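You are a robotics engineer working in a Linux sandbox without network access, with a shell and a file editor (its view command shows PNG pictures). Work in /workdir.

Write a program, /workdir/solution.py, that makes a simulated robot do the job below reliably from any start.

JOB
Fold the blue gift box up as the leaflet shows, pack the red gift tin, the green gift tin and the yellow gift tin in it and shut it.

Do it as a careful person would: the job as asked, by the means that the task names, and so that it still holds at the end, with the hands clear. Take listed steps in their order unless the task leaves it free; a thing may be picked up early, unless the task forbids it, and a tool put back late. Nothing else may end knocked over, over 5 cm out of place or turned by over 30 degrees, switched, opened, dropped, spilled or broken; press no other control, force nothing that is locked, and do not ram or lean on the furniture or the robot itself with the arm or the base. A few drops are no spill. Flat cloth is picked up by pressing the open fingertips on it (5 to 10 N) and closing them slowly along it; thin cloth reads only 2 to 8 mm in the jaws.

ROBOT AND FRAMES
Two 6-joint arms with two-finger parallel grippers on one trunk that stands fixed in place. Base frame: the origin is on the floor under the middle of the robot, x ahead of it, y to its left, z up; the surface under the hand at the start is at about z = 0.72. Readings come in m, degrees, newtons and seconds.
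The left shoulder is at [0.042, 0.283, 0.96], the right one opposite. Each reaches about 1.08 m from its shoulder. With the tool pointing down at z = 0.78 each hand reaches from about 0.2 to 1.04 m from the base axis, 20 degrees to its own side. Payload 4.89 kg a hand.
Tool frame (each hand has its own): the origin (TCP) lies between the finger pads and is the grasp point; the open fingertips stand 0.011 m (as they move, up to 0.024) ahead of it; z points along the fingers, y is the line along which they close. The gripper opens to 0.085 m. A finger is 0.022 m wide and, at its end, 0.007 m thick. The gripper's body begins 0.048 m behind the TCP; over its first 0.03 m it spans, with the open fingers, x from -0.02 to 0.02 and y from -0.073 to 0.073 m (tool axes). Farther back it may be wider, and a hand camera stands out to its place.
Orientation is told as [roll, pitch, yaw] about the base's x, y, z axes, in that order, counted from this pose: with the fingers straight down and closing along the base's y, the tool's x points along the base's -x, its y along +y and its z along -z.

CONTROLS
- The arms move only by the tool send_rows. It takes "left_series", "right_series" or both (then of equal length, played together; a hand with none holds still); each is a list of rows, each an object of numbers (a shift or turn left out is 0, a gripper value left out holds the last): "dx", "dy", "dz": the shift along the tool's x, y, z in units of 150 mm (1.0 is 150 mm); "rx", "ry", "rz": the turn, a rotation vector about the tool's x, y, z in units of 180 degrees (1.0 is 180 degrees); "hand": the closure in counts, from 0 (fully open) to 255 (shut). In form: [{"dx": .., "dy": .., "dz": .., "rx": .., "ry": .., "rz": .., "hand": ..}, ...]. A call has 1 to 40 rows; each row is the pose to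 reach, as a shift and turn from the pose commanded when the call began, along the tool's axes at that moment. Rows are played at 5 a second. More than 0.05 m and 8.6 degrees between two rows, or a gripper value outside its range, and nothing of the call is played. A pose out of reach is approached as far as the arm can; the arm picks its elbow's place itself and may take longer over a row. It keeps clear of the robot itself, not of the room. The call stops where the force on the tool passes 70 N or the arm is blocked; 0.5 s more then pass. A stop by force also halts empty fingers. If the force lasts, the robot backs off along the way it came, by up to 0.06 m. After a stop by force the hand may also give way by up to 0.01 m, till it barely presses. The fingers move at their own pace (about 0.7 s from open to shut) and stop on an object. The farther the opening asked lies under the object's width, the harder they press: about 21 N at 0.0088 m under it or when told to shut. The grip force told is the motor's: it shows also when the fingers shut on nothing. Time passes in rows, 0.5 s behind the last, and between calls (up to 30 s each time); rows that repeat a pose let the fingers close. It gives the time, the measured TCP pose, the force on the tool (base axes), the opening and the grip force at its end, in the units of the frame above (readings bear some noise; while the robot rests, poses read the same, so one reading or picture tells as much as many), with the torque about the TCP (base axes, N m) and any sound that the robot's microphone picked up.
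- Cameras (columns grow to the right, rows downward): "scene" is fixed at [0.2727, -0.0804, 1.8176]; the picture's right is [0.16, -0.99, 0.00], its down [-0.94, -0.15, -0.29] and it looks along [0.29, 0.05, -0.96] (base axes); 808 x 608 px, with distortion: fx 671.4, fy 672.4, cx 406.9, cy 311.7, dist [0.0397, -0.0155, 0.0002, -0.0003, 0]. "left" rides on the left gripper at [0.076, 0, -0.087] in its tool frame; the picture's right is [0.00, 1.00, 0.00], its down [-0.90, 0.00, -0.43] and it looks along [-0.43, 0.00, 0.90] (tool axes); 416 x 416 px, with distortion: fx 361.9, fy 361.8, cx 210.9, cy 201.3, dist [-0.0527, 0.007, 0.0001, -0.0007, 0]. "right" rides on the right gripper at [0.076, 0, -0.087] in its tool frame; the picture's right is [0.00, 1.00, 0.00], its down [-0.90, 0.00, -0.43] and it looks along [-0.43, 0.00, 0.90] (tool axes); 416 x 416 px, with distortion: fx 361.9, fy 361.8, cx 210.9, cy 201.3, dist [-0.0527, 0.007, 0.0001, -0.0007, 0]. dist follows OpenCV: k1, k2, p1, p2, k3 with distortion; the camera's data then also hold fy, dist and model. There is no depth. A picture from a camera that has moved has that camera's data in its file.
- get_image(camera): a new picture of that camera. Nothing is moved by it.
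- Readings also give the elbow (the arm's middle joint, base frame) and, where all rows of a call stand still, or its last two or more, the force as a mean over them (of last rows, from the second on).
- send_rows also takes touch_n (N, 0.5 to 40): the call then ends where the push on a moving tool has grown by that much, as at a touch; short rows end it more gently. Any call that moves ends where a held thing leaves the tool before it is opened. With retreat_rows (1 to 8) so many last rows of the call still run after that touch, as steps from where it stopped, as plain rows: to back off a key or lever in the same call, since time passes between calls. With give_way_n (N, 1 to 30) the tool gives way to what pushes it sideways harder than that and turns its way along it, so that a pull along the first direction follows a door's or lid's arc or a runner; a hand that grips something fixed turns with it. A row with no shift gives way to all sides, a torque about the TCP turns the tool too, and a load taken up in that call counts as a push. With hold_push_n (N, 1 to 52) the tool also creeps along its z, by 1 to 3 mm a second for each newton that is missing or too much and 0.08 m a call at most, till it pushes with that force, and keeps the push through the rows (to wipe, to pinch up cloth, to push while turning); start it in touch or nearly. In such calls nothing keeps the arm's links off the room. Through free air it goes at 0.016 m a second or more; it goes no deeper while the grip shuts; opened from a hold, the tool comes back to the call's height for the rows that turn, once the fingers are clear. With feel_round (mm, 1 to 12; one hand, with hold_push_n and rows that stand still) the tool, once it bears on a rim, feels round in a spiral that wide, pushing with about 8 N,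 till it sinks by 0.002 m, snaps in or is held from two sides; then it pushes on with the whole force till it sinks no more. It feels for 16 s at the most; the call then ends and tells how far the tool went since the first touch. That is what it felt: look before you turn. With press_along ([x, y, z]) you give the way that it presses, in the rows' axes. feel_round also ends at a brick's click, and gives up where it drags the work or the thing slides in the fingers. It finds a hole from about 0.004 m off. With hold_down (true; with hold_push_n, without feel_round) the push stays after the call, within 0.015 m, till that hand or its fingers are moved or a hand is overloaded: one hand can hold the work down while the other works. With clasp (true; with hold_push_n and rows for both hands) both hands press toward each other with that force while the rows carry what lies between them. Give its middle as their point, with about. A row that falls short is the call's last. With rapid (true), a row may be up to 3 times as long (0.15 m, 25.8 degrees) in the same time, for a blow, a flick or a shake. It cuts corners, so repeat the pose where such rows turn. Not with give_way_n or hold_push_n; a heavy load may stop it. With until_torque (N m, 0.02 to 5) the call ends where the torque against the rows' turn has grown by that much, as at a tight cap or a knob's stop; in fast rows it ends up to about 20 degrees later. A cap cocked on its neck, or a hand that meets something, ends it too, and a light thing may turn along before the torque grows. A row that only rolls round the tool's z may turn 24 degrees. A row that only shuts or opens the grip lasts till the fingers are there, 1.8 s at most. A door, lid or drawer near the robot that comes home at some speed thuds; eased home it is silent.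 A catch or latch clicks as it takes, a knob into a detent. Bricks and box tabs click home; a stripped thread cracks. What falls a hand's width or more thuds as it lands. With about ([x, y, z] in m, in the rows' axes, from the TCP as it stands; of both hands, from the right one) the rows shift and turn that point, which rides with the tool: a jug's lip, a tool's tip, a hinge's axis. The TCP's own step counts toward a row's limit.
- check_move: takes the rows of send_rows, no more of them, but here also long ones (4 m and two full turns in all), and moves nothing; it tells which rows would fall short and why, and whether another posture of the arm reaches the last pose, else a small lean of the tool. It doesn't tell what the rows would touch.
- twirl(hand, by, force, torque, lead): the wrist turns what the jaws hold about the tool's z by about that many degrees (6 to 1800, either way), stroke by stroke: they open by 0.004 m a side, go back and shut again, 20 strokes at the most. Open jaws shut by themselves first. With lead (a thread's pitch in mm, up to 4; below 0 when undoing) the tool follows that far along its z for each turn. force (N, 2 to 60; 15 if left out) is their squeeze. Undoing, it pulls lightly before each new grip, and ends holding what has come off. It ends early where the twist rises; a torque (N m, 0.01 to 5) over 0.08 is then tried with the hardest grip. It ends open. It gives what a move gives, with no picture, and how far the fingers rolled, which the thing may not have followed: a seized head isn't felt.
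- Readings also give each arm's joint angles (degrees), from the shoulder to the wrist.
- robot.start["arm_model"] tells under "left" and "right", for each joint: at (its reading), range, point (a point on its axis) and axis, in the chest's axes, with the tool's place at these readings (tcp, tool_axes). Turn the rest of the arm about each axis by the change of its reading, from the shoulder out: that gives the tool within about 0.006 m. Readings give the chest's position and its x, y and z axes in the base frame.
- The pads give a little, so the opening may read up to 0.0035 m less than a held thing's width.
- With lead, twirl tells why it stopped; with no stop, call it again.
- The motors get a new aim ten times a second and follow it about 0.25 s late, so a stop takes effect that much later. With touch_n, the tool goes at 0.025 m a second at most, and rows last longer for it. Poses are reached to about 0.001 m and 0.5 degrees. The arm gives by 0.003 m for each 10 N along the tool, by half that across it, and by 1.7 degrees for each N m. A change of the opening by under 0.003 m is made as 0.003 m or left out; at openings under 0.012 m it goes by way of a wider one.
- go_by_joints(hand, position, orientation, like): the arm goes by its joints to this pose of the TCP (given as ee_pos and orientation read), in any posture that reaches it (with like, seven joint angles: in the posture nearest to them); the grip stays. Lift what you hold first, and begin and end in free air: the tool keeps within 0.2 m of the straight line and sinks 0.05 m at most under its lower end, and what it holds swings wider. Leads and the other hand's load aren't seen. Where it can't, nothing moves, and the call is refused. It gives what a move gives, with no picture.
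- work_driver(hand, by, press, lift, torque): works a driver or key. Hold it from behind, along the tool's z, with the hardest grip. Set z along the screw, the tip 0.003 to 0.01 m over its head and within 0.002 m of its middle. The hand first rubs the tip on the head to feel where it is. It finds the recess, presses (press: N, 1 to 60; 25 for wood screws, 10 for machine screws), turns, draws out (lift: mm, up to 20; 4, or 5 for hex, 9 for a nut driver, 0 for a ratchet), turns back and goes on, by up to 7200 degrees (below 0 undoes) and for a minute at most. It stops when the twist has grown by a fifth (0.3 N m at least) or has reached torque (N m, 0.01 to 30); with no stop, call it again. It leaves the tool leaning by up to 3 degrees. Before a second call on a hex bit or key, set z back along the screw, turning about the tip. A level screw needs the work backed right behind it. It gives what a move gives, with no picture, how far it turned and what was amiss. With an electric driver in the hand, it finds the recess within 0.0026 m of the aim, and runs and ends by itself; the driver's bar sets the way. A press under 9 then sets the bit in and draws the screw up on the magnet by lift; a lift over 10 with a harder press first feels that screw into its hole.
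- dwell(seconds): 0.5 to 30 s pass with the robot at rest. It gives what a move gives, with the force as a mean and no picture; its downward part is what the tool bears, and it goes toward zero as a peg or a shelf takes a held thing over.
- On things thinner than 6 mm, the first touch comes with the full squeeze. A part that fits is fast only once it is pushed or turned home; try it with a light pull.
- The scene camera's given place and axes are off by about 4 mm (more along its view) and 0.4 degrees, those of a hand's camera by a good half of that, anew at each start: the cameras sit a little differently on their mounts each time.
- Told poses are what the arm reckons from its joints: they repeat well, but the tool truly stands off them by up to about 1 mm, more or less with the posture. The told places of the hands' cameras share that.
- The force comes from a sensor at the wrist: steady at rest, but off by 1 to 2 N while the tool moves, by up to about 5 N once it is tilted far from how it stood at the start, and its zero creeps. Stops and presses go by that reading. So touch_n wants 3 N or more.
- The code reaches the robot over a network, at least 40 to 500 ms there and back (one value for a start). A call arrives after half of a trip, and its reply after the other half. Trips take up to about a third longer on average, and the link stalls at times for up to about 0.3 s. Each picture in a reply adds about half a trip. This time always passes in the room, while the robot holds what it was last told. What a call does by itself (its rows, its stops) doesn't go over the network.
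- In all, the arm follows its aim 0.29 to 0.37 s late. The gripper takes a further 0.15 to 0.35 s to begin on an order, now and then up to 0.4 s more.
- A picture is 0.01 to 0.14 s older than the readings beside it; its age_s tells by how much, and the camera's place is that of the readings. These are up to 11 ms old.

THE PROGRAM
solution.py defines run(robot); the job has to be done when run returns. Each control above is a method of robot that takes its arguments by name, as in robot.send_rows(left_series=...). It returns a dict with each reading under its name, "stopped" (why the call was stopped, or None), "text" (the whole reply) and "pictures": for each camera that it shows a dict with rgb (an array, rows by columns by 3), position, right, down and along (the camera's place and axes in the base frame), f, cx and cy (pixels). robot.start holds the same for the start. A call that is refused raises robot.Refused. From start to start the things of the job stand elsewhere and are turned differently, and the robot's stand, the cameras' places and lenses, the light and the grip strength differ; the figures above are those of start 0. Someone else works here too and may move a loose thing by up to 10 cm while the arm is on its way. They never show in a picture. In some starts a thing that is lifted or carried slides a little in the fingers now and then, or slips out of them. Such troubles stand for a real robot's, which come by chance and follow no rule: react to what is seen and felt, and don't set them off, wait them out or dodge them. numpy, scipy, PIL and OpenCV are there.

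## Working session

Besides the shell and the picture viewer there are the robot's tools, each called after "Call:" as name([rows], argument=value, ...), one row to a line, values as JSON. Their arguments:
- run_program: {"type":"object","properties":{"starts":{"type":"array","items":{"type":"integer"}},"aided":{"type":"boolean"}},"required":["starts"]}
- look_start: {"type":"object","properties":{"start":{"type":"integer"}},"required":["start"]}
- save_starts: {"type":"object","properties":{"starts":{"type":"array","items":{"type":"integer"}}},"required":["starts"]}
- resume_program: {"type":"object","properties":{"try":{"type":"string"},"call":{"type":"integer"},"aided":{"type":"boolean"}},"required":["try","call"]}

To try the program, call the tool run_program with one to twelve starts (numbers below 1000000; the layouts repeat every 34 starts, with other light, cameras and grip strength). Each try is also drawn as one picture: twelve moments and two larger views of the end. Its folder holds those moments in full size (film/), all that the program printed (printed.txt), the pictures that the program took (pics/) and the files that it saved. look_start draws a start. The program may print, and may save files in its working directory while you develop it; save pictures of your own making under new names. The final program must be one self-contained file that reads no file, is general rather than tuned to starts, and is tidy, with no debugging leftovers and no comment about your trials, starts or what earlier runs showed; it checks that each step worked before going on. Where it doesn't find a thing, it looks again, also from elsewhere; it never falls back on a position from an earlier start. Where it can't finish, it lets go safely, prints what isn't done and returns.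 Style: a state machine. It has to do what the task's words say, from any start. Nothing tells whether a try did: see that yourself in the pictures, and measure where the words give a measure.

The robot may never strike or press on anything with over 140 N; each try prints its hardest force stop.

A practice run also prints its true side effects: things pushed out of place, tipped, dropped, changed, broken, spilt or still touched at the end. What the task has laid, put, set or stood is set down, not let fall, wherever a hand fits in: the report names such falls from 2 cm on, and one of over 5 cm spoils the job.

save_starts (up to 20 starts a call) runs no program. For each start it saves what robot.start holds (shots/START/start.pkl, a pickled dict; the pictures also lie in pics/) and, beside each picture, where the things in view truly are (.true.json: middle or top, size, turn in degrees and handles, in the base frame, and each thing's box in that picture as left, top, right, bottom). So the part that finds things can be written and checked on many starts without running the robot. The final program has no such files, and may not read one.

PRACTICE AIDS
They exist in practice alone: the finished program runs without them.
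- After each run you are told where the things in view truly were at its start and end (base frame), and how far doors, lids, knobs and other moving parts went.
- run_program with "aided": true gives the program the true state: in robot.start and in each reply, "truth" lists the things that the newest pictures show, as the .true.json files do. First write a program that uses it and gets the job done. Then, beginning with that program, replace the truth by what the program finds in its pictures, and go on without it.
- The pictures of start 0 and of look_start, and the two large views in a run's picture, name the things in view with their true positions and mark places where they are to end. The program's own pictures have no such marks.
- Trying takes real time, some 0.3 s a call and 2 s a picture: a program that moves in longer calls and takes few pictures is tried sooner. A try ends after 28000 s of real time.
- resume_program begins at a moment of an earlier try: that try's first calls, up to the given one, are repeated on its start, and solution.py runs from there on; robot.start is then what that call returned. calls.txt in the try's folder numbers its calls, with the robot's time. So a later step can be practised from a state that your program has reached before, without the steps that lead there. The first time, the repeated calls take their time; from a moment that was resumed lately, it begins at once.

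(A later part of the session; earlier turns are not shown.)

Call:
run_program(starts=[375,378,382,384,385,389,393,395,398,401,403,407])

```text
start 375: the program ran to its end; ended at 784 s after 268 calls; force stops 0; side effects: none; picture: runs/071_start375/film.png
truly, at the start (base frame, m): blue gift box middle [0.736, 0.105, 0.721], turned -128.0 degrees; red gift tin middle [0.692, -0.218, 0.731], turned 49.0 degrees; blue gift box inside top [0.739, 0.103, 0.722], turned -128.0 degrees; green gift tin middle [0.879, -0.36, 0.731], turned -22.0 degrees; yellow gift tin middle [0.787, 0.456, 0.731], turned 92.0 degrees; blue gift box left front ear middle [0.753, 0.273, 0.721], turned to -0.0 degrees (shut 90.0, open 0.0); blue gift box front wall middle [0.664, 0.162, 0.721], turned to 0.0 degrees (shut 90.0, open 0.0); blue gift box right back ear middle [0.718, -0.063, 0.721], turned to 0.0 degrees (shut 90.0, open 0.0); blue gift box right inner wall middle [0.613, -0.05, 0.721], turned to 0.0 degrees (shut 90.0, open 0.0); blue gift box left outer wall middle [0.824, 0.217, 0.721], turned to 0.0 degrees (shut 90.0, open 0.0); blue gift box right lid wing middle [0.803, -0.11, 0.721], turned to 0.0 degrees (shut 90.0, open 0.0); blue gift box left wall top middle [0.841, 0.239, 0.721], turned to 0.0 degrees (shut 90.0, open 0.0); blue gift box right wall top middle [0.63, -0.028, 0.721], turned to 0.0 degrees (shut 90.0, open 0.0); blue gift box left inner wall middle [0.859, 0.261, 0.721], turned to 0.0 degrees (shut 90.0, open 0.0); blue gift box right outer wall middle [0.647, -0.006, 0.721], turned to 0.0 degrees (shut 90.0, open 0.0); blue gift box right front ear middle [0.576, 0.05, 0.721], turned to -0.0 degrees (shut 90.0, open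 0.0)
truly, at the end (base frame, m): blue gift box right wall top middle [0.673, -0.114, 0.773], turned to 90.3 degrees (shut 90.0, open 0.0); blue gift box left wall top middle [0.672, 0.113, 0.773], turned to 95.5 degrees (shut 90.0, open 0.0); blue gift box right front ear middle [0.636, -0.114, 0.746], turned to 89.6 degrees (shut 90.0, open 0.0); blue gift box right lid wing middle [0.67, -0.108, 0.751], turned to 90.5 degrees (shut 90.0, open 0.0); blue gift box left lid wing middle [0.67, 0.107, 0.751], turned to 88.8 degrees (shut 90.0, open 0.0); blue gift box right outer wall middle [0.673, -0.117, 0.747], turned to 89.5 degrees (shut 90.0, open 0.0); blue gift box right inner wall middle [0.673, -0.112, 0.747], turned to 88.9 degrees (shut 90.0, open 0.0); blue gift box left outer wall middle [0.672, 0.115, 0.747], turned to 89.5 degrees (shut 90.0, open 0.0); blue gift box left inner wall middle [0.672, 0.11, 0.747], turned to 83.7 degrees (shut 90.0, open 0.0); blue gift box lid middle [0.673, -0.001, 0.771], turned to 90.9 degrees (shut 90.0, open 0.0); blue gift box front wall middle [0.606, -0.001, 0.747], turned to 89.2 degrees (shut 90.0, open 0.0); blue gift box tuck flap middle [0.608, -0.001, 0.746], turned to 88.6 degrees (shut 90.0, open 0.0); blue gift box back wall middle [0.738, -0.001, 0.747], turned to 91.0 degrees (shut 90.0, open 0.0)
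truly, parts that move: blue gift box left front ear turns from 90 (shut) to 0 (open) degrees: -0 at the start, -66.1 to 147.4 on the way, 89.6 at the end; blue gift box front wall turns from 90 (shut) to 0 (open) degrees: 0 at the start, 0 to 161.3 on the way, 89.2 at the end; blue gift box right back ear turns from 90 (shut) to 0 (open) degrees: 0 at the start, -23.8 to 144.1 on the way, 89.6 at the end; blue gift box right inner wall turns from 90 (shut) to 0 (open) degrees: 0 at the start, -0.3 to 136.1 on the way, 88.9 at the end; blue gift box left outer wall turns from 90 (shut) to 0 (open) degrees: 0 at the start, 0 to 90.6 on the way, 89.5 at the end; blue gift box right lid wing turns from 90 (shut) to 0 (open) degrees: 0 at the start, -0.1 to 172 on the way, 90.5 at the end; blue gift box left wall top turns from 90 (shut) to 0 (open) degrees: 0 at the start, 0 to 96.3 on the way, 95.5 at the end; blue gift box right wall top turns from 90 (shut) to 0 (open) degrees: 0 at the start, 0 to 95.5 on the way, 90.3 at the end
pack: a move was stopped: stopped in row 7 (right hand): the held thing left the tool; the commanded pose is now the measured one
pack: a move was stopped: stopped in row 3 (left hand): the force on the tool changed by as much as was asked; the commanded pose now lies on the row's line, as far along as the tool got
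Done: the box is folded, packed and shut.

start 378: the program ran to its end; ended at 736 s after 247 calls; force stops 0; side effects: none; picture: runs/071_start378/film.png
truly, at the start (base frame, m): blue gift box middle [0.624, -0.176, 0.721], turned -78.0 degrees; red gift tin middle [0.628, -0.393, 0.733], turned -23.0 degrees; blue gift box inside top [0.628, -0.175, 0.722], turned -78.0 degrees; green gift tin middle [0.791, -0.318, 0.733], turned -167.0 degrees; yellow gift tin middle [0.68, 0.303, 0.731], turned 77.0 degrees; blue gift box right front ear middle [0.564, -0.334, 0.721], turned to -0.0 degrees (shut 90.0, open 0.0); blue gift box left inner wall middle [0.584, 0.019, 0.721], turned to 0.0 degrees (shut 90.0, open 0.0); blue gift box left wall top middle [0.59, -0.009, 0.721], turned to 0.0 degrees (shut 90.0, open 0.0); blue gift box left outer wall middle [0.595, -0.037, 0.721], turned to 0.0 degrees (shut 90.0, open 0.0); blue gift box right wall top middle [0.659, -0.342, 0.721], turned to -0.0 degrees (shut 90.0, open 0.0); blue gift box right outer wall middle [0.653, -0.315, 0.721], turned to -0.0 degrees (shut 90.0, open 0.0); blue gift box left back ear middle [0.684, -0.017, 0.721], turned to 0.0 degrees (shut 90.0, open 0.0); blue gift box right inner wall middle [0.664, -0.37, 0.721], turned to 0.0 degrees (shut 90.0, open 0.0); blue gift box front wall middle [0.534, -0.194, 0.721], turned to 0.0 degrees (shut 90.0, open 0.0); blue gift box left front ear middle [0.507, -0.054, 0.721], turned to 0.0 degrees (shut 90.0, open 0.0); blue gift box left lid wing middle [0.781, -0.014, 0.721], turned to 0.0 degrees (shut 90.0, open 0.0)
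truly, at the end (base frame, m): blue gift box right wall top middle [0.601, -0.114, 0.773], turned to 93.1 degrees (shut 90.0, open 0.0); blue gift box left wall top middle [0.605, 0.113, 0.773], turned to 95.2 degrees (shut 90.0, open 0.0); blue gift box right lid wing middle [0.599, -0.108, 0.751], turned to 88.8 degrees (shut 90.0, open 0.0); blue gift box left lid wing middle [0.602, 0.108, 0.751], turned to 88.8 degrees (shut 90.0, open 0.0); blue gift box right outer wall middle [0.601, -0.116, 0.747], turned to 89.5 degrees (shut 90.0, open 0.0); blue gift box left outer wall middle [0.605, 0.116, 0.747], turned to 89.5 degrees (shut 90.0, open 0.0); blue gift box right inner wall middle [0.601, -0.111, 0.747], turned to 86.1 degrees (shut 90.0, open 0.0); blue gift box left inner wall middle [0.605, 0.11, 0.747], turned to 83.9 degrees (shut 90.0, open 0.0); blue gift box lid middle [0.603, 0.0, 0.771], turned to 90.7 degrees (shut 90.0, open 0.0); blue gift box front wall middle [0.537, 0.001, 0.747], turned to 89.2 degrees (shut 90.0, open 0.0); blue gift box tuck flap middle [0.539, 0.001, 0.746], turned to 88.8 degrees (shut 90.0, open 0.0); blue gift box back wall middle [0.669, -0.001, 0.747], turned to 91.1 degrees (shut 90.0, open 0.0)
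truly, parts that move: blue gift box right front ear turns from 90 (shut) to 0 (open) degrees: -0 at the start, -68.4 to 147 on the way, 89.6 at the end; blue gift box left inner wall turns from 90 (shut) to 0 (open) degrees: 0 at the start, 0 to 128.3 on the way, 83.9 at the end; blue gift box left wall top turns from 90 (shut) to 0 (open) degrees: 0 at the start, 0 to 96.6 on the way, 95.2 at the end; blue gift box left outer wall turns from 90 (shut) to 0 (open) degrees: 0 at the start, 0 to 90.5 on the way, 89.5 at the end; blue gift box right wall top turns from 90 (shut) to 0 (open) degrees: -0 at the start, -0 to 94.7 on the way, 93.1 at the end; blue gift box right outer wall turns from 90 (shut) to 0 (open) degrees: -0 at the start, -0.1 to 92 on the way, 89.5 at the end; blue gift box left back ear turns from 90 (shut) to 0 (open) degrees: 0 at the start, -24.3 to 144.3 on the way, 89.6 at the end; blue gift box right inner wall turns from 90 (shut) to 0 (open) degrees: 0 at the start, -0.3 to 138.1 on the way, 86.1 at the end
Done: the box is folded, packed and shut.

start 382: the program ran to its end; ended at 703 s after 247 calls; force stops 0; side effects: none; picture: runs/071_start382/film.png
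truly, at the start (base frame, m): blue gift box middle [0.688, 0.062, 0.721], turned -87.0 degrees; red gift tin middle [0.702, -0.225, 0.731], turned -2.0 degrees; blue gift box inside top [0.692, 0.062, 0.722], turned -87.0 degrees; green gift tin middle [0.867, -0.227, 0.731], turned -158.0 degrees; yellow gift tin middle [0.857, 0.414, 0.731], turned -108.0 degrees; blue gift box left inner wall middle [0.679, 0.26, 0.721], turned to 0.0 degrees (shut 90.0, open 0.0); blue gift box left wall top middle [0.68, 0.232, 0.721], turned to 0.0 degrees (shut 90.0, open 0.0); blue gift box left front ear middle [0.591, 0.2, 0.721], turned to -0.0 degrees (shut 90.0, open 0.0); blue gift box left outer wall middle [0.681, 0.203, 0.721], turned to 0.0 degrees (shut 90.0, open 0.0); blue gift box left back ear middle [0.772, 0.209, 0.721], turned to 0.0 degrees (shut 90.0, open 0.0); blue gift box right inner wall middle [0.698, -0.136, 0.721], turned to 0.0 degrees (shut 90.0, open 0.0); blue gift box front wall middle [0.596, 0.057, 0.721], turned to 0.0 degrees (shut 90.0, open 0.0); blue gift box right wall top middle [0.696, -0.108, 0.721], turned to 0.0 degrees (shut 90.0, open 0.0); blue gift box right outer wall middle [0.695, -0.08, 0.721], turned to 0.0 degrees (shut 90.0, open 0.0); blue gift box left lid wing middle [0.868, 0.197, 0.721], turned to 0.0 degrees (shut 90.0, open 0.0); blue gift box right back ear middle [0.785, -0.077, 0.721], turned to 0.0 degrees (shut 90.0, open 0.0)
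truly, at the end (base frame, m): blue gift box right wall top middle [0.643, -0.113, 0.773], turned to 93.2 degrees (shut 90.0, open 0.0); blue gift box left wall top middle [0.647, 0.114, 0.773], turned to 94.1 degrees (shut 90.0, open 0.0); blue gift box right lid wing middle [0.64, -0.107, 0.751], turned to 90.4 degrees (shut 90.0, open 0.0); blue gift box left lid wing middle [0.644, 0.108, 0.751], turned to 88.8 degrees (shut 90.0, open 0.0); blue gift box right outer wall middle [0.643, -0.115, 0.747], turned to 89.5 degrees (shut 90.0, open 0.0); blue gift box left outer wall middle [0.647, 0.117, 0.747], turned to 89.5 degrees (shut 90.0, open 0.0); blue gift box right inner wall middle [0.643, -0.11, 0.747], turned to 86.0 degrees (shut 90.0, open 0.0); blue gift box left inner wall middle [0.647, 0.111, 0.747], turned to 85.1 degrees (shut 90.0, open 0.0); blue gift box lid middle [0.645, 0.001, 0.771], turned to 90.7 degrees (shut 90.0, open 0.0); blue gift box front wall middle [0.579, 0.002, 0.747], turned to 89.2 degrees (shut 90.0, open 0.0); blue gift box tuck flap middle [0.581, 0.002, 0.746], turned to 88.8 degrees (shut 90.0, open 0.0); blue gift box back wall middle [0.71, -0.001, 0.747], turned to 91.1 degrees (shut 90.0, open 0.0)
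truly, parts that move: blue gift box left inner wall turns from 90 (shut) to 0 (open) degrees: 0 at the start, -0.1 to 136.2 on the way, 85.1 at the end; blue gift box left wall top turns from 90 (shut) to 0 (open) degrees: 0 at the start, 0 to 95.5 on the way, 94.1 at the end; blue gift box left front ear turns from 90 (shut) to 0 (open) degrees: -0 at the start, -66.9 to 145 on the way, 89.6 at the end; blue gift box left outer wall turns from 90 (shut) to 0 (open) degrees: 0 at the start, 0 to 90.6 on the way, 89.5 at the end; blue gift box left back ear turns from 90 (shut) to 0 (open) degrees: 0 at the start, -23.8 to 145.4 on the way, 89.6 at the end; blue gift box right inner wall turns from 90 (shut) to 0 (open) degrees: 0 at the start, -0.7 to 107.7 on the way, 86 at the end; blue gift box front wall turns from 90 (shut) to 0 (open) degrees: 0 at the start, 0 to 161.5 on the way, 89.2 at the end; blue gift box right wall top turns from 90 (shut) to 0 (open) degrees: 0 at the start, 0 to 94.7 on the way, 93.2 at the end
Done: the box is folded, packed and shut.

start 384: the program ran to its end; ended at 737 s after 235 calls; force stops 0; side effects: none; picture: runs/071_start384/film.png
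truly, at the start (base frame, m): blue gift box middle [0.634, 0.033, 0.721], turned -82.0 degrees; red gift tin middle [0.55, -0.461, 0.731], turned -175.0 degrees; blue gift box inside top [0.638, 0.034, 0.722], turned -82.0 degrees; green gift tin middle [0.542, -0.31, 0.731], turned -4.0 degrees; yellow gift tin middle [0.772, 0.285, 0.731], turned -139.0 degrees; blue gift box left wall top middle [0.61, 0.202, 0.721], turned to 0.0 degrees (shut 90.0, open 0.0); blue gift box left outer wall middle [0.614, 0.174, 0.721], turned to 0.0 degrees (shut 90.0, open 0.0); blue gift box left inner wall middle [0.606, 0.23, 0.721], turned to 0.0 degrees (shut 90.0, open 0.0); blue gift box left front ear middle [0.524, 0.161, 0.721], turned to -0.0 degrees (shut 90.0, open 0.0); blue gift box left back ear middle [0.703, 0.188, 0.721], turned to 0.0 degrees (shut 90.0, open 0.0); blue gift box front wall middle [0.544, 0.02, 0.721], turned to 0.0 degrees (shut 90.0, open 0.0); blue gift box back wall middle [0.726, 0.047, 0.721], turned to -0.0 degrees (shut 90.0, open 0.0); blue gift box right inner wall middle [0.663, -0.163, 0.721], turned to 0.0 degrees (shut 90.0, open 0.0); blue gift box left lid wing middle [0.8, 0.186, 0.721], turned to 0.0 degrees (shut 90.0, open 0.0); blue gift box right front ear middle [0.566, -0.121, 0.721], turned to -0.0 degrees (shut 90.0, open 0.0); blue gift box right wall top middle [0.659, -0.135, 0.721], turned to 0.0 degrees (shut 90.0, open 0.0)
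truly, at the end (base frame, m): blue gift box left wall top middle [0.55, 0.114, 0.773], turned to 94.2 degrees (shut 90.0, open 0.0); blue gift box right wall top middle [0.544, -0.114, 0.773], turned to 93.6 degrees (shut 90.0, open 0.0); blue gift box right front ear middle [0.507, -0.112, 0.746], turned to 89.6 degrees (shut 90.0, open 0.0); blue gift box left lid wing middle [0.547, 0.108, 0.751], turned to 89.2 degrees (shut 90.0, open 0.0); blue gift box right lid wing middle [0.541, -0.107, 0.751], turned to 91.8 degrees (shut 90.0, open 0.0); blue gift box left outer wall middle [0.55, 0.116, 0.747], turned to 89.5 degrees (shut 90.0, open 0.0); blue gift box right outer wall middle [0.544, -0.116, 0.747], turned to 89.5 degrees (shut 90.0, open 0.0); blue gift box left inner wall middle [0.55, 0.111, 0.747], turned to 85.0 degrees (shut 90.0, open 0.0); blue gift box right inner wall middle [0.544, -0.111, 0.747], turned to 85.5 degrees (shut 90.0, open 0.0); blue gift box lid middle [0.547, 0.0, 0.771], turned to 90.6 degrees (shut 90.0, open 0.0); blue gift box front wall middle [0.48, 0.002, 0.747], turned to 89.2 degrees (shut 90.0, open 0.0); blue gift box tuck flap middle [0.482, 0.002, 0.746], turned to 89.0 degrees (shut 90.0, open 0.0); blue gift box back wall middle [0.612, -0.002, 0.747], turned to 91.3 degrees (shut 90.0, open 0.0)
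truly, parts that move: blue gift box left wall top turns from 90 (shut) to 0 (open) degrees: 0 at the start, 0 to 95.2 on the way, 94.2 at the end; blue gift box left outer wall turns from 90 (shut) to 0 (open) degrees: 0 at the start, 0 to 90.6 on the way, 89.5 at the end; blue gift box left inner wall turns from 90 (shut) to 0 (open) degrees: 0 at the start, 0 to 136.4 on the way, 85 at the end; blue gift box left front ear turns from 90 (shut) to 0 (open) degrees: -0 at the start, -71.9 to 145.8 on the way, 89.6 at the end; blue gift box left back ear turns from 90 (shut) to 0 (open) degrees: 0 at the start, -24.2 to 147.7 on the way, 89.6 at the end; blue gift box front wall turns from 90 (shut) to 0 (open) degrees: 0 at the start, 0 to 162.4 on the way, 89.2 at the end; blue gift box back wall turns from 90 (shut) to 0 (open) degrees: -0 at the start, -1 to 154.1 on the way, 91.3 at the end; blue gift box right inner wall turns from 90 (shut) to 0 (open) degrees: 0 at the start, -0.5 to 108 on the way, 85.5 at the end
Done: the box is folded, packed and shut.

start 385: the program ran to its end; ended at 723 s after 255 calls; force stops 0; side effects: none; picture: runs/071_start385/film.png
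truly, at the start (base frame, m): blue gift box middle [0.642, 0.016, 0.721], turned -104.0 degrees; red gift tin middle [0.606, -0.268, 0.731], turned -161.0 degrees; blue gift box inside top [0.646, 0.015, 0.722], turned -104.0 degrees; green gift tin middle [0.821, -0.266, 0.731], turned -62.0 degrees; yellow gift tin middle [0.568, 0.322, 0.731], turned -125.0 degrees; blue gift box left wall top middle [0.683, 0.182, 0.721], turned to 0.0 degrees (shut 90.0, open 0.0); blue gift box left inner wall middle [0.689, 0.209, 0.721], turned to 0.0 degrees (shut 90.0, open 0.0); blue gift box left front ear middle [0.588, 0.176, 0.721], turned to -0.0 degrees (shut 90.0, open 0.0); blue gift box left outer wall middle [0.676, 0.154, 0.721], turned to 0.0 degrees (shut 90.0, open 0.0); blue gift box left back ear middle [0.764, 0.133, 0.721], turned to 0.0 degrees (shut 90.0, open 0.0); blue gift box front wall middle [0.553, 0.038, 0.721], turned to 0.0 degrees (shut 90.0, open 0.0); blue gift box back wall middle [0.731, -0.006, 0.721], turned to -0.0 degrees (shut 90.0, open 0.0); blue gift box right inner wall middle [0.595, -0.176, 0.721], turned to 0.0 degrees (shut 90.0, open 0.0); blue gift box left lid wing middle [0.853, 0.095, 0.721], turned to 0.0 degrees (shut 90.0, open 0.0); blue gift box right wall top middle [0.601, -0.149, 0.721], turned to 0.0 degrees (shut 90.0, open 0.0); blue gift box right back ear middle [0.696, -0.144, 0.721], turned to 0.0 degrees (shut 90.0, open 0.0)
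truly, at the end (base frame, m): blue gift box left wall top middle [0.597, 0.113, 0.773], turned to 93.7 degrees (shut 90.0, open 0.0); blue gift box right wall top middle [0.598, -0.114, 0.773], turned to 92.8 degrees (shut 90.0, open 0.0); blue gift box left lid wing middle [0.595, 0.107, 0.751], turned to 91.1 degrees (shut 90.0, open 0.0); blue gift box left outer wall middle [0.597, 0.116, 0.747], turned to 89.5 degrees (shut 90.0, open 0.0); blue gift box right lid wing middle [0.596, -0.108, 0.751], turned to 88.8 degrees (shut 90.0, open 0.0); blue gift box left inner wall middle [0.597, 0.111, 0.747], turned to 85.5 degrees (shut 90.0, open 0.0); blue gift box right outer wall middle [0.598, -0.116, 0.747], turned to 89.5 degrees (shut 90.0, open 0.0); blue gift box right inner wall middle [0.598, -0.111, 0.747], turned to 86.4 degrees (shut 90.0, open 0.0); blue gift box lid middle [0.598, 0.0, 0.771], turned to 90.9 degrees (shut 90.0, open 0.0); blue gift box front wall middle [0.531, -0.001, 0.747], turned to 89.2 degrees (shut 90.0, open 0.0); blue gift box tuck flap middle [0.534, -0.001, 0.746], turned to 88.7 degrees (shut 90.0, open 0.0); blue gift box back wall middle [0.663, 0.0, 0.747], turned to 91.0 degrees (shut 90.0, open 0.0)
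truly, parts that move: blue gift box left wall top turns from 90 (shut) to 0 (open) degrees: 0 at the start, 0 to 95.1 on the way, 93.7 at the end; blue gift box left inner wall turns from 90 (shut) to 0 (open) degrees: 0 at the start, 0 to 133 on the way, 85.5 at the end; blue gift box left front ear turns from 90 (shut) to 0 (open) degrees: -0 at the start, -71.6 to 148 on the way, 89.6 at the end; blue gift box left outer wall turns from 90 (shut) to 0 (open) degrees: 0 at the start, 0 to 90.6 on the way, 89.5 at the end; blue gift box left back ear turns from 90 (shut) to 0 (open) degrees: 0 at the start, -24 to 143.7 on the way, 89.6 at the end; blue gift box front wall turns from 90 (shut) to 0 (open) degrees: 0 at the start, 0 to 162.7 on the way, 89.2 at the end; blue gift box back wall turns from 90 (shut) to 0 (open) degrees: -0 at the start, -1 to 154.2 on the way, 91 at the end; blue gift box right inner wall turns from 90 (shut) to 0 (open) degrees: 0 at the start, 0 to 136.6 on the way, 86.4 at the end
Done: the box is folded, packed and shut.

start 389: the program ran to its end; ended at 664 s after 242 calls; force stops 0; side effects: none; picture: runs/071_start389/film.png
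truly, at the start (base frame, m): blue gift box middle [0.646, 0.04, 0.721], turned -83.0 degrees; red gift tin middle [0.629, -0.222, 0.731], turned 4.0 degrees; blue gift box inside top [0.65, 0.04, 0.722], turned -83.0 degrees; green gift tin middle [0.756, -0.289, 0.731], turned 55.0 degrees; yellow gift tin middle [0.76, 0.346, 0.731], turned -151.0 degrees; blue gift box left front ear middle [0.539, 0.171, 0.721], turned to -0.0 degrees (shut 90.0, open 0.0); blue gift box left inner wall middle [0.622, 0.237, 0.721], turned to 0.0 degrees (shut 90.0, open 0.0); blue gift box left wall top middle [0.626, 0.209, 0.721], turned to 0.0 degrees (shut 90.0, open 0.0); blue gift box left outer wall middle [0.629, 0.181, 0.721], turned to 0.0 degrees (shut 90.0, open 0.0); blue gift box right front ear middle [0.574, -0.113, 0.721], turned to -0.0 degrees (shut 90.0, open 0.0); blue gift box left back ear middle [0.719, 0.192, 0.721], turned to 0.0 degrees (shut 90.0, open 0.0); blue gift box front wall middle [0.555, 0.029, 0.721], turned to 0.0 degrees (shut 90.0, open 0.0); blue gift box right inner wall middle [0.67, -0.157, 0.721], turned to 0.0 degrees (shut 90.0, open 0.0); blue gift box right wall top middle [0.667, -0.129, 0.721], turned to 0.0 degrees (shut 90.0, open 0.0); blue gift box right outer wall middle [0.663, -0.101, 0.721], turned to 0.0 degrees (shut 90.0, open 0.0); blue gift box back wall middle [0.738, 0.051, 0.721], turned to -0.0 degrees (shut 90.0, open 0.0)
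truly, at the end (base frame, m): blue gift box left wall top middle [0.646, 0.114, 0.773], turned to 94.8 degrees (shut 90.0, open 0.0); blue gift box right wall top middle [0.647, -0.114, 0.773], turned to 92.7 degrees (shut 90.0, open 0.0); blue gift box right front ear middle [0.61, -0.114, 0.746], turned to 89.6 degrees (shut 90.0, open 0.0); blue gift box left lid wing middle [0.644, 0.108, 0.751], turned to 89.4 degrees (shut 90.0, open 0.0); blue gift box right lid wing middle [0.645, -0.108, 0.751], turned to 89.7 degrees (shut 90.0, open 0.0); blue gift box left outer wall middle [0.646, 0.116, 0.747], turned to 89.5 degrees (shut 90.0, open 0.0); blue gift box right outer wall middle [0.647, -0.116, 0.747], turned to 89.5 degrees (shut 90.0, open 0.0); blue gift box left inner wall middle [0.646, 0.111, 0.747], turned to 84.4 degrees (shut 90.0, open 0.0); blue gift box right inner wall middle [0.647, -0.111, 0.747], turned to 86.5 degrees (shut 90.0, open 0.0); blue gift box lid middle [0.647, 0.0, 0.771], turned to 90.8 degrees (shut 90.0, open 0.0); blue gift box front wall middle [0.58, 0.0, 0.747], turned to 89.2 degrees (shut 90.0, open 0.0); blue gift box tuck flap middle [0.582, 0.0, 0.746], turned to 88.7 degrees (shut 90.0, open 0.0); blue gift box back wall middle [0.712, 0.0, 0.747], turned to 91.0 degrees (shut 90.0, open 0.0)
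truly, parts that move: blue gift box left front ear turns from 90 (shut) to 0 (open) degrees: -0 at the start, -65.7 to 148.3 on the way, 89.6 at the end; blue gift box left inner wall turns from 90 (shut) to 0 (open) degrees: 0 at the start, 0 to 136.8 on the way, 84.4 at the end; blue gift box left wall top turns from 90 (shut) to 0 (open) degrees: 0 at the start, 0 to 96 on the way, 94.8 at the end; blue gift box left outer wall turns from 90 (shut) to 0 (open) degrees: 0 at the start, 0 to 90.6 on the way, 89.5 at the end; blue gift box right front ear turns from 90 (shut) to 0 (open) degrees: -0 at the start, -65.7 to 147.4 on the way, 89.6 at the end; blue gift box left back ear turns from 90 (shut) to 0 (open) degrees: 0 at the start, -23.5 to 143.7 on the way, 89.6 at the end; blue gift box front wall turns from 90 (shut) to 0 (open) degrees: 0 at the start, 0 to 161.2 on the way, 89.2 at the end; blue gift box right inner wall turns from 90 (shut) to 0 (open) degrees: 0 at the start, -0.6 to 138.2 on the way, 86.5 at the end
clear_tins: the jaws missed the tin
pack: a move was stopped: stopped in row 11 (right hand): the held thing left the tool; the commanded pose is now the measured one
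Done: the box is folded, packed and shut.

start 393: the program ran to its end; ended at 646 s after 241 calls; force stops 0; side effects: none; picture: runs/071_start393/film.png
truly, at the start (base frame, m): blue gift box middle [0.683, -0.044, 0.721], turned -104.0 degrees; red gift tin middle [0.69, -0.343, 0.731], turned -60.0 degrees; blue gift box inside top [0.687, -0.045, 0.722], turned -104.0 degrees; green gift tin middle [0.823, -0.28, 0.731], turned -42.0 degrees; yellow gift tin middle [0.767, 0.436, 0.731], turned -101.0 degrees; blue gift box left inner wall middle [0.732, 0.148, 0.721], turned to 0.0 degrees (shut 90.0, open 0.0); blue gift box left wall top middle [0.725, 0.121, 0.721], turned to 0.0 degrees (shut 90.0, open 0.0); blue gift box left front ear middle [0.63, 0.117, 0.721], turned to -0.0 degrees (shut 90.0, open 0.0); blue gift box left outer wall middle [0.718, 0.094, 0.721], turned to 0.0 degrees (shut 90.0, open 0.0); blue gift box right inner wall middle [0.634, -0.236, 0.721], turned to 0.0 degrees (shut 90.0, open 0.0); blue gift box left back ear middle [0.806, 0.072, 0.721], turned to 0.0 degrees (shut 90.0, open 0.0); blue gift box right wall top middle [0.641, -0.209, 0.721], turned to 0.0 degrees (shut 90.0, open 0.0); blue gift box right back ear middle [0.735, -0.204, 0.721], turned to 0.0 degrees (shut 90.0, open 0.0); blue gift box right outer wall middle [0.648, -0.181, 0.721], turned to 0.0 degrees (shut 90.0, open 0.0); blue gift box right lid wing middle [0.832, -0.213, 0.721], turned to 0.0 degrees (shut 90.0, open 0.0); blue gift box front wall middle [0.594, -0.021, 0.721], turned to 0.0 degrees (shut 90.0, open 0.0)
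truly, at the end (base frame, m): blue gift box right wall top middle [0.646, -0.112, 0.773], turned to 90.7 degrees (shut 90.0, open 0.0); blue gift box left wall top middle [0.645, 0.116, 0.773], turned to 95.4 degrees (shut 90.0, open 0.0); blue gift box right front ear middle [0.609, -0.112, 0.746], turned to 89.6 degrees (shut 90.0, open 0.0); blue gift box left front ear middle [0.608, 0.115, 0.746], turned to 89.6 degrees (shut 90.0, open 0.0); blue gift box right lid wing middle [0.643, -0.106, 0.751], turned to 89.8 degrees (shut 90.0, open 0.0); blue gift box left lid wing middle [0.642, 0.11, 0.751], turned to 88.8 degrees (shut 90.0, open 0.0); blue gift box right outer wall middle [0.646, -0.114, 0.747], turned to 89.5 degrees (shut 90.0, open 0.0); blue gift box left outer wall middle [0.645, 0.118, 0.747], turned to 89.5 degrees (shut 90.0, open 0.0); blue gift box right inner wall middle [0.646, -0.109, 0.747], turned to 88.5 degrees (shut 90.0, open 0.0); blue gift box left inner wall middle [0.645, 0.113, 0.747], turned to 83.8 degrees (shut 90.0, open 0.0); blue gift box lid middle [0.646, 0.002, 0.771], turned to 90.8 degrees (shut 90.0, open 0.0); blue gift box front wall middle [0.579, 0.001, 0.747], turned to 89.2 degrees (shut 90.0, open 0.0); blue gift box tuck flap middle [0.581, 0.001, 0.746], turned to 88.8 degrees (shut 90.0, open 0.0); blue gift box back wall middle [0.711, 0.002, 0.747], turned to 91.1 degrees (shut 90.0, open 0.0)
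truly, parts that move: blue gift box left inner wall turns from 90 (shut) to 0 (open) degrees: 0 at the start, 0 to 126.8 on the way, 83.8 at the end; blue gift box left wall top turns from 90 (shut) to 0 (open) degrees: 0 at the start, 0 to 96.2 on the way, 95.4 at the end; blue gift box left front ear turns from 90 (shut) to 0 (open) degrees: -0 at the start, -66.5 to 148.1 on the way, 89.6 at the end; blue gift box left outer wall turns from 90 (shut) to 0 (open) degrees: 0 at the start, 0 to 90.5 on the way, 89.5 at the end; blue gift box right inner wall turns from 90 (shut) to 0 (open) degrees: 0 at the start, 0 to 138.2 on the way, 88.5 at the end; blue gift box left back ear turns from 90 (shut) to 0 (open) degrees: 0 at the start, -23 to 143.4 on the way, 89.6 at the end; blue gift box right wall top turns from 90 (shut) to 0 (open) degrees: 0 at the start, 0 to 95.3 on the way, 90.7 at the end; blue gift box right back ear turns from 90 (shut) to 0 (open) degrees: 0 at the start, -23.6 to 143.5 on the way, 89.6 at the end
Done: the box is folded, packed and shut.

start 395: the program ran to its end; ended at 649 s after 233 calls; force stops 0; side effects: none; picture: runs/071_start395/film.png
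truly, at the start (base frame, m): blue gift box middle [0.707, 0.037, 0.721], turned -70.0 degrees; red gift tin middle [0.694, -0.283, 0.731], turned 96.0 degrees; blue gift box inside top [0.711, 0.038, 0.722], turned -70.0 degrees; green gift tin middle [0.85, -0.297, 0.731], turned 57.0 degrees; yellow gift tin middle [0.675, 0.36, 0.731], turned -89.0 degrees; blue gift box left front ear middle [0.574, 0.141, 0.721], turned to -0.0 degrees (shut 90.0, open 0.0); blue gift box left wall top middle [0.65, 0.197, 0.721], turned to 0.0 degrees (shut 90.0, open 0.0); blue gift box left inner wall middle [0.64, 0.224, 0.721], turned to 0.0 degrees (shut 90.0, open 0.0); blue gift box left outer wall middle [0.659, 0.171, 0.721], turned to 0.0 degrees (shut 90.0, open 0.0); blue gift box right front ear middle [0.67, -0.128, 0.721], turned to -0.0 degrees (shut 90.0, open 0.0); blue gift box front wall middle [0.621, 0.006, 0.721], turned to 0.0 degrees (shut 90.0, open 0.0); blue gift box right inner wall middle [0.774, -0.149, 0.721], turned to 0.0 degrees (shut 90.0, open 0.0); blue gift box left back ear middle [0.744, 0.202, 0.721], turned to 0.0 degrees (shut 90.0, open 0.0); blue gift box right wall top middle [0.765, -0.123, 0.721], turned to 0.0 degrees (shut 90.0, open 0.0); blue gift box right outer wall middle [0.755, -0.096, 0.721], turned to 0.0 degrees (shut 90.0, open 0.0); blue gift box back wall middle [0.794, 0.068, 0.721], turned to -0.0 degrees (shut 90.0, open 0.0)
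truly, at the end (base frame, m): blue gift box right wall top middle [0.648, -0.114, 0.773], turned to 90.6 degrees (shut 90.0, open 0.0); blue gift box left wall top middle [0.648, 0.114, 0.773], turned to 95.5 degrees (shut 90.0, open 0.0); blue gift box left lid wing middle [0.645, 0.108, 0.751], turned to 88.8 degrees (shut 90.0, open 0.0); blue gift box right lid wing middle [0.645, -0.108, 0.751], turned to 88.8 degrees (shut 90.0, open 0.0); blue gift box right outer wall middle [0.648, -0.116, 0.747], turned to 89.5 degrees (shut 90.0, open 0.0); blue gift box left outer wall middle [0.648, 0.116, 0.747], turned to 89.5 degrees (shut 90.0, open 0.0); blue gift box right inner wall middle [0.648, -0.111, 0.747], turned to 88.6 degrees (shut 90.0, open 0.0); blue gift box left inner wall middle [0.648, 0.111, 0.747], turned to 83.7 degrees (shut 90.0, open 0.0); blue gift box lid middle [0.648, 0.0, 0.771], turned to 90.6 degrees (shut 90.0, open 0.0); blue gift box front wall middle [0.582, 0.0, 0.747], turned to 89.2 degrees (shut 90.0, open 0.0); blue gift box tuck flap middle [0.584, 0.0, 0.746], turned to 89.0 degrees (shut 90.0, open 0.0); blue gift box back wall middle [0.713, 0.0, 0.747], turned to 91.3 degrees (shut 90.0, open 0.0)
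truly, parts that move: blue gift box left front ear turns from 90 (shut) to 0 (open) degrees: -0 at the start, -58.6 to 147.3 on the way, 89.6 at the end; blue gift box left wall top turns from 90 (shut) to 0 (open) degrees: 0 at the start, 0 to 96.7 on the way, 95.5 at the end; blue gift box left inner wall turns from 90 (shut) to 0 (open) degrees: 0 at the start, -0.4 to 126.8 on the way, 83.7 at the end; blue gift box left outer wall turns from 90 (shut) to 0 (open) degrees: 0 at the start, 0 to 90.5 on the way, 89.5 at the end; blue gift box right front ear turns from 90 (shut) to 0 (open) degrees: -0 at the start, -58.6 to 145.6 on the way, 89.6 at the end; blue gift box front wall turns from 90 (shut) to 0 (open) degrees: 0 at the start, 0 to 159.3 on the way, 89.2 at the end; blue gift box right inner wall turns from 90 (shut) to 0 (open) degrees: 0 at the start, -0.4 to 139.1 on the way, 88.6 at the end; blue gift box left back ear turns from 90 (shut) to 0 (open) degrees: 0 at the start, -21.9 to 142.8 on the way, 89.6 at the end
Done: the box is folded, packed and shut.

start 398: the program ran to its end; ended at 699 s after 246 calls; force stops 0; side effects: none; picture: runs/071_start398/film.png
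truly, at the start (base frame, m): blue gift box middle [0.707, -0.136, 0.721], turned -90.0 degrees; red gift tin middle [0.678, -0.33, 0.733], turned -171.0 degrees; blue gift box inside top [0.711, -0.136, 0.722], turned -90.0 degrees; green gift tin middle [0.951, -0.482, 0.731], turned 57.0 degrees; yellow gift tin middle [0.797, 0.245, 0.731], turned 170.0 degrees; blue gift box right front ear middle [0.615, -0.278, 0.721], turned to 0.0 degrees (shut 90.0, open 0.0); blue gift box right inner wall middle [0.705, -0.334, 0.721], turned to 0.0 degrees (shut 90.0, open 0.0); blue gift box right wall top middle [0.705, -0.306, 0.721], turned to 0.0 degrees (shut 90.0, open 0.0); blue gift box right outer wall middle [0.706, -0.278, 0.721], turned to -0.0 degrees (shut 90.0, open 0.0); blue gift box front wall middle [0.615, -0.135, 0.721], turned to 0.0 degrees (shut 90.0, open 0.0); blue gift box left front ear middle [0.618, 0.008, 0.721], turned to 0.0 degrees (shut 90.0, open 0.0); blue gift box left inner wall middle [0.709, 0.062, 0.721], turned to -0.0 degrees (shut 90.0, open 0.0); blue gift box left wall top middle [0.708, 0.034, 0.721], turned to -0.0 degrees (shut 90.0, open 0.0); blue gift box left outer wall middle [0.708, 0.006, 0.721], turned to 0.0 degrees (shut 90.0, open 0.0); blue gift box right back ear middle [0.796, -0.279, 0.721], turned to 0.0 degrees (shut 90.0, open 0.0); blue gift box left back ear middle [0.799, 0.006, 0.721], turned to 0.0 degrees (shut 90.0, open 0.0)
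truly, at the end (base frame, m): blue gift box right wall top middle [0.7, -0.114, 0.773], turned to 90.6 degrees (shut 90.0, open 0.0); blue gift box left wall top middle [0.699, 0.113, 0.773], turned to 93.5 degrees (shut 90.0, open 0.0); blue gift box right lid wing middle [0.697, -0.108, 0.751], turned to 90.9 degrees (shut 90.0, open 0.0); blue gift box left lid wing middle [0.696, 0.107, 0.751], turned to 88.8 degrees (shut 90.0, open 0.0); blue gift box right outer wall middle [0.7, -0.117, 0.747], turned to 89.5 degrees (shut 90.0, open 0.0); blue gift box left outer wall middle [0.699, 0.115, 0.747], turned to 89.5 degrees (shut 90.0, open 0.0); blue gift box right inner wall middle [0.7, -0.111, 0.747], turned to 88.6 degrees (shut 90.0, open 0.0); blue gift box left inner wall middle [0.699, 0.11, 0.747], turned to 85.7 degrees (shut 90.0, open 0.0); blue gift box lid middle [0.699, -0.001, 0.771], turned to 90.5 degrees (shut 90.0, open 0.0); blue gift box front wall middle [0.633, -0.001, 0.747], turned to 89.2 degrees (shut 90.0, open 0.0); blue gift box tuck flap middle [0.635, -0.001, 0.746], turned to 89.0 degrees (shut 90.0, open 0.0); blue gift box back wall middle [0.764, 0.0, 0.747], turned to 91.3 degrees (shut 90.0, open 0.0)
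truly, parts that move: blue gift box right front ear turns from 90 (shut) to 0 (open) degrees: 0 at the start, -64 to 147.2 on the way, 89.6 at the end; blue gift box right inner wall turns from 90 (shut) to 0 (open) degrees: 0 at the start, 0 to 138.3 on the way, 88.6 at the end; blue gift box right wall top turns from 90 (shut) to 0 (open) degrees: 0 at the start, 0 to 95.6 on the way, 90.6 at the end; blue gift box right outer wall turns from 90 (shut) to 0 (open) degrees: -0 at the start, -0.1 to 92 on the way, 89.5 at the end; blue gift box front wall turns from 90 (shut) to 0 (open) degrees: 0 at the start, 0 to 160.7 on the way, 89.2 at the end; blue gift box left front ear turns from 90 (shut) to 0 (open) degrees: 0 at the start, -64 to 146.6 on the way, 89.6 at the end; blue gift box left inner wall turns from 90 (shut) to 0 (open) degrees: -0 at the start, -0 to 137.7 on the way, 85.7 at the end; blue gift box left wall top turns from 90 (shut) to 0 (open) degrees: -0 at the start, -0 to 94.9 on the way, 93.5 at the end
Done: the box is folded, packed and shut.

start 401: the program ran to its end; ended at 697 s after 249 calls; force stops 0; side effects: none; picture: runs/071_start401/film.png
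truly, at the start (base frame, m): blue gift box middle [0.73, 0.091, 0.721], turned -82.0 degrees; red gift tin middle [0.593, -0.29, 0.731], turned 8.0 degrees; blue gift box inside top [0.734, 0.091, 0.722], turned -82.0 degrees; green gift tin middle [0.778, -0.318, 0.731], turned 23.0 degrees; yellow gift tin middle [0.745, 0.358, 0.731], turned 154.0 degrees; blue gift box left front ear middle [0.62, 0.219, 0.721], turned to -0.0 degrees (shut 90.0, open 0.0); blue gift box left inner wall middle [0.702, 0.287, 0.721], turned to 0.0 degrees (shut 90.0, open 0.0); blue gift box left wall top middle [0.706, 0.259, 0.721], turned to 0.0 degrees (shut 90.0, open 0.0); blue gift box left outer wall middle [0.71, 0.231, 0.721], turned to 0.0 degrees (shut 90.0, open 0.0); blue gift box right front ear middle [0.66, -0.064, 0.721], turned to -0.0 degrees (shut 90.0, open 0.0); blue gift box right inner wall middle [0.758, -0.106, 0.721], turned to 0.0 degrees (shut 90.0, open 0.0); blue gift box front wall middle [0.639, 0.078, 0.721], turned to 0.0 degrees (shut 90.0, open 0.0); blue gift box right wall top middle [0.754, -0.078, 0.721], turned to 0.0 degrees (shut 90.0, open 0.0); blue gift box left back ear middle [0.799, 0.245, 0.721], turned to 0.0 degrees (shut 90.0, open 0.0); blue gift box right outer wall middle [0.75, -0.05, 0.721], turned to 0.0 degrees (shut 90.0, open 0.0); blue gift box right back ear middle [0.84, -0.038, 0.721], turned to 0.0 degrees (shut 90.0, open 0.0)
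truly, at the end (base frame, m): blue gift box right wall top middle [0.6, -0.11, 0.773], turned to 91.2 degrees (shut 90.0, open 0.0); blue gift box left wall top middle [0.595, 0.117, 0.773], turned to 95.4 degrees (shut 90.0, open 0.0); blue gift box right front ear middle [0.563, -0.111, 0.746], turned to 89.6 degrees (shut 90.0, open 0.0); blue gift box right lid wing middle [0.597, -0.104, 0.751], turned to 90.3 degrees (shut 90.0, open 0.0); blue gift box left lid wing middle [0.592, 0.111, 0.751], turned to 88.8 degrees (shut 90.0, open 0.0); blue gift box right outer wall middle [0.6, -0.112, 0.747], turned to 89.5 degrees (shut 90.0, open 0.0); blue gift box right inner wall middle [0.6, -0.107, 0.747], turned to 88.0 degrees (shut 90.0, open 0.0); blue gift box left outer wall middle [0.595, 0.12, 0.747], turned to 89.5 degrees (shut 90.0, open 0.0); blue gift box left inner wall middle [0.595, 0.115, 0.747], turned to 83.8 degrees (shut 90.0, open 0.0); blue gift box lid middle [0.598, 0.004, 0.771], turned to 90.6 degrees (shut 90.0, open 0.0); blue gift box front wall middle [0.531, 0.002, 0.747], turned to 89.2 degrees (shut 90.0, open 0.0); blue gift box tuck flap middle [0.533, 0.002, 0.746], turned to 89.0 degrees (shut 90.0, open 0.0); blue gift box back wall middle [0.663, 0.005, 0.747], turned to 91.2 degrees (shut 90.0, open 0.0)
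truly, parts that move: blue gift box left front ear turns from 90 (shut) to 0 (open) degrees: -0 at the start, -64.7 to 148.2 on the way, 89.6 at the end; blue gift box left inner wall turns from 90 (shut) to 0 (open) degrees: 0 at the start, 0 to 135.5 on the way, 83.8 at the end; blue gift box left wall top turns from 90 (shut) to 0 (open) degrees: 0 at the start, 0 to 96.6 on the way, 95.4 at the end; blue gift box left outer wall turns from 90 (shut) to 0 (open) degrees: 0 at the start, 0 to 90.6 on the way, 89.5 at the end; blue gift box right front ear turns from 90 (shut) to 0 (open) degrees: -0 at the start, -64.7 to 148.2 on the way, 89.6 at the end; blue gift box right inner wall turns from 90 (shut) to 0 (open) degrees: 0 at the start, 0 to 135.5 on the way, 88 at the end; blue gift box front wall turns from 90 (shut) to 0 (open) degrees: 0 at the start, 0 to 161 on the way, 89.2 at the end; blue gift box right wall top turns from 90 (shut) to 0 (open) degrees: 0 at the start, 0 to 95.4 on the way, 91.2 at the end
pack: the jaws missed the tin
Done: the box is folded, packed and shut.

start 403: the program ran to its end; ended at 708 s after 271 calls; force stops 0; side effects: none; picture: runs/071_start403/film.png
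truly, at the start (base frame, m): blue gift box middle [0.702, -0.072, 0.721], turned -46.0 degrees; red gift tin middle [0.583, -0.351, 0.731], turned -33.0 degrees; blue gift box inside top [0.705, -0.07, 0.722], turned -46.0 degrees; green gift tin middle [0.845, -0.399, 0.731], turned -68.0 degrees; yellow gift tin middle [0.632, 0.306, 0.731], turned 13.0 degrees; blue gift box left inner wall middle [0.565, 0.071, 0.721], turned to 0.0 degrees (shut 90.0, open 0.0); blue gift box left wall top middle [0.584, 0.051, 0.721], turned to 0.0 degrees (shut 90.0, open 0.0); blue gift box left outer wall middle [0.604, 0.03, 0.721], turned to 0.0 degrees (shut 90.0, open 0.0); blue gift box left back ear middle [0.669, 0.093, 0.721], turned to 0.0 degrees (shut 90.0, open 0.0); blue gift box left front ear middle [0.538, -0.032, 0.721], turned to -0.0 degrees (shut 90.0, open 0.0); blue gift box left lid wing middle [0.749, 0.148, 0.721], turned to 0.0 degrees (shut 90.0, open 0.0); blue gift box right front ear middle [0.735, -0.238, 0.721], turned to -0.0 degrees (shut 90.0, open 0.0); blue gift box back wall middle [0.769, -0.009, 0.721], turned to -0.0 degrees (shut 90.0, open 0.0); blue gift box front wall middle [0.636, -0.136, 0.721], turned to 0.0 degrees (shut 90.0, open 0.0); blue gift box lid middle [0.834, 0.054, 0.721], turned to 0.0 degrees (shut 90.0, open 0.0); blue gift box right inner wall middle [0.839, -0.216, 0.721], turned to 0.0 degrees (shut 90.0, open 0.0)
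truly, at the end (base frame, m): blue gift box middle [0.591, 0.0, 0.721], turned -90.0 degrees; red gift tin middle [0.596, 0.074, 0.733], turned -4.0 degrees; blue gift box inside top [0.595, 0.0, 0.722], turned -90.0 degrees; green gift tin middle [0.597, -0.074, 0.733], turned 2.0 degrees; yellow gift tin middle [0.632, 0.306, 0.731], turned 13.0 degrees; blue gift box right lid wing middle [0.659, -0.127, 0.841], turned to 0.3 degrees (shut 90.0, open 0.0); blue gift box left lid wing middle [0.657, 0.126, 0.841], turned to 6.4 degrees (shut 90.0, open 0.0); blue gift box tuck flap middle [0.661, -0.001, 0.926], turned to -0.0 degrees (shut 90.0, open 0.0); blue gift box right wall top middle [0.591, -0.114, 0.773], turned to 93.8 degrees (shut 90.0, open 0.0); blue gift box right outer wall middle [0.591, -0.116, 0.747], turned to 89.5 degrees (shut 90.0, open 0.0); blue gift box left wall top middle [0.592, 0.113, 0.773], turned to 94.1 degrees (shut 90.0, open 0.0); blue gift box lid middle [0.659, -0.001, 0.838], turned to -0.3 degrees (shut 90.0, open 0.0); blue gift box left outer wall middle [0.592, 0.116, 0.747], turned to 89.5 degrees (shut 90.0, open 0.0); blue gift box left back ear middle [0.629, 0.113, 0.746], turned to 89.6 degrees (shut 90.0, open 0.0); blue gift box left inner wall middle [0.592, 0.11, 0.747], turned to 85.1 degrees (shut 90.0, open 0.0); blue gift box front wall middle [0.525, 0.0, 0.747], turned to 89.4 degrees (shut 90.0, open 0.0)
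truly, parts that move: blue gift box left inner wall turns from 90 (shut) to 0 (open) degrees: 0 at the start, 0 to 137.9 on the way, 85.1 at the end; blue gift box left wall top turns from 90 (shut) to 0 (open) degrees: 0 at the start, 0 to 95.4 on the way, 94.1 at the end; blue gift box left outer wall turns from 90 (shut) to 0 (open) degrees: 0 at the start, 0 to 90.6 on the way, 89.5 at the end; blue gift box left back ear turns from 90 (shut) to 0 (open) degrees: 0 at the start, -21.9 to 144.4 on the way, 89.6 at the end; blue gift box left front ear turns from 90 (shut) to 0 (open) degrees: -0 at the start, -71.5 to 146.9 on the way, 89.6 at the end; blue gift box left lid wing turns from 90 (shut) to 0 (open) degrees: 0 at the start, 0 to 23.8 on the way, 6.4 at the end; blue gift box right front ear turns from 90 (shut) to 0 (open) degrees: -0 at the start, -71.5 to 147.3 on the way, 89.6 at the end; blue gift box back wall turns from 90 (shut) to 0 (open) degrees: -0 at the start, -1 to 153 on the way, 89.3 at the end
pack: the yellow tin is no longer where it was
pack: the yellow tin is no longer where it was
pack: the yellow tin is no longer where it was
pack: the yellow tin is no longer where it was
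pack: the yellow tin is no longer where it was
pack: the yellow tin is no longer where it was
pack: the yellow tin is no longer where it was
pack: the yellow tin is no longer where it was
pack: the yellow tin is no longer where it was
Not done: packing the yellow tin, shutting the lid

start 407: the program ran to its end; ended at 682 s after 233 calls; force stops 0; side effects: none; picture: runs/071_start407/film.png
truly, at the start (base frame, m): blue gift box middle [0.671, -0.02, 0.721], turned -60.0 degrees; red gift tin middle [0.666, -0.367, 0.731], turned 53.0 degrees; blue gift box inside top [0.675, -0.018, 0.722], turned -60.0 degrees; green gift tin middle [0.812, -0.338, 0.731], turned 92.0 degrees; yellow gift tin middle [0.753, 0.294, 0.731], turned 147.0 degrees; blue gift box left back ear middle [0.679, 0.149, 0.721], turned to 0.0 degrees (shut 90.0, open 0.0); blue gift box left wall top middle [0.587, 0.128, 0.721], turned to 0.0 degrees (shut 90.0, open 0.0); blue gift box left outer wall middle [0.601, 0.103, 0.721], turned to 0.0 degrees (shut 90.0, open 0.0); blue gift box left inner wall middle [0.573, 0.152, 0.721], turned to 0.0 degrees (shut 90.0, open 0.0); blue gift box right front ear middle [0.664, -0.189, 0.721], turned to -0.0 degrees (shut 90.0, open 0.0); blue gift box right inner wall middle [0.77, -0.192, 0.721], turned to 0.0 degrees (shut 90.0, open 0.0); blue gift box right wall top middle [0.756, -0.168, 0.721], turned to 0.0 degrees (shut 90.0, open 0.0); blue gift box left lid wing middle [0.77, 0.183, 0.721], turned to 0.0 degrees (shut 90.0, open 0.0); blue gift box right outer wall middle [0.742, -0.143, 0.721], turned to 0.0 degrees (shut 90.0, open 0.0); blue gift box left front ear middle [0.522, 0.059, 0.721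], turned to -0.0 degrees (shut 90.0, open 0.0); blue gift box back wall middle [0.751, 0.026, 0.721], turned to -0.0 degrees (shut 90.0, open 0.0)
truly, at the end (base frame, m): blue gift box right wall top middle [0.599, -0.114, 0.773], turned to 92.7 degrees (shut 90.0, open 0.0); blue gift box left wall top middle [0.599, 0.114, 0.773], turned to 94.0 degrees (shut 90.0, open 0.0); blue gift box right front ear middle [0.562, -0.114, 0.746], turned to 89.6 degrees (shut 90.0, open 0.0); blue gift box left lid wing middle [0.596, 0.108, 0.751], turned to 88.8 degrees (shut 90.0, open 0.0); blue gift box right lid wing middle [0.596, -0.107, 0.751], turned to 90.3 degrees (shut 90.0, open 0.0); blue gift box right outer wall middle [0.599, -0.116, 0.747], turned to 89.5 degrees (shut 90.0, open 0.0); blue gift box left outer wall middle [0.599, 0.116, 0.747], turned to 89.5 degrees (shut 90.0, open 0.0); blue gift box right inner wall middle [0.599, -0.111, 0.747], turned to 86.5 degrees (shut 90.0, open 0.0); blue gift box left inner wall middle [0.599, 0.111, 0.747], turned to 85.2 degrees (shut 90.0, open 0.0); blue gift box lid middle [0.599, 0.0, 0.771], turned to 90.6 degrees (shut 90.0, open 0.0); blue gift box front wall middle [0.533, 0.0, 0.747], turned to 89.2 degrees (shut 90.0, open 0.0); blue gift box tuck flap middle [0.535, 0.0, 0.746], turned to 89.0 degrees (shut 90.0, open 0.0); blue gift box back wall middle [0.665, 0.0, 0.747], turned to 91.2 degrees (shut 90.0, open 0.0)
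truly, parts that move: blue gift box left back ear turns from 90 (shut) to 0 (open) degrees: 0 at the start, -23.6 to 143.7 on the way, 89.6 at the end; blue gift box left wall top turns from 90 (shut) to 0 (open) degrees: 0 at the start, 0 to 95.2 on the way, 94 at the end; blue gift box left outer wall turns from 90 (shut) to 0 (open) degrees: 0 at the start, 0 to 90.6 on the way, 89.5 at the end; blue gift box left inner wall turns from 90 (shut) to 0 (open) degrees: 0 at the start, 0 to 135.6 on the way, 85.2 at the end; blue gift box right front ear turns from 90 (shut) to 0 (open) degrees: -0 at the start, -68 to 147.7 on the way, 89.6 at the end; blue gift box right inner wall turns from 90 (shut) to 0 (open) degrees: 0 at the start, 0 to 139.3 on the way, 86.5 at the end; blue gift box right wall top turns from 90 (shut) to 0 (open) degrees: 0 at the start, 0 to 95.4 on the way, 92.7 at the end; blue gift box left lid wing turns from 90 (shut) to 0 (open) degrees: 0 at the start, 0 to 166.3 on the way, 88.8 at the end
Done: the box is folded, packed and shut.
```

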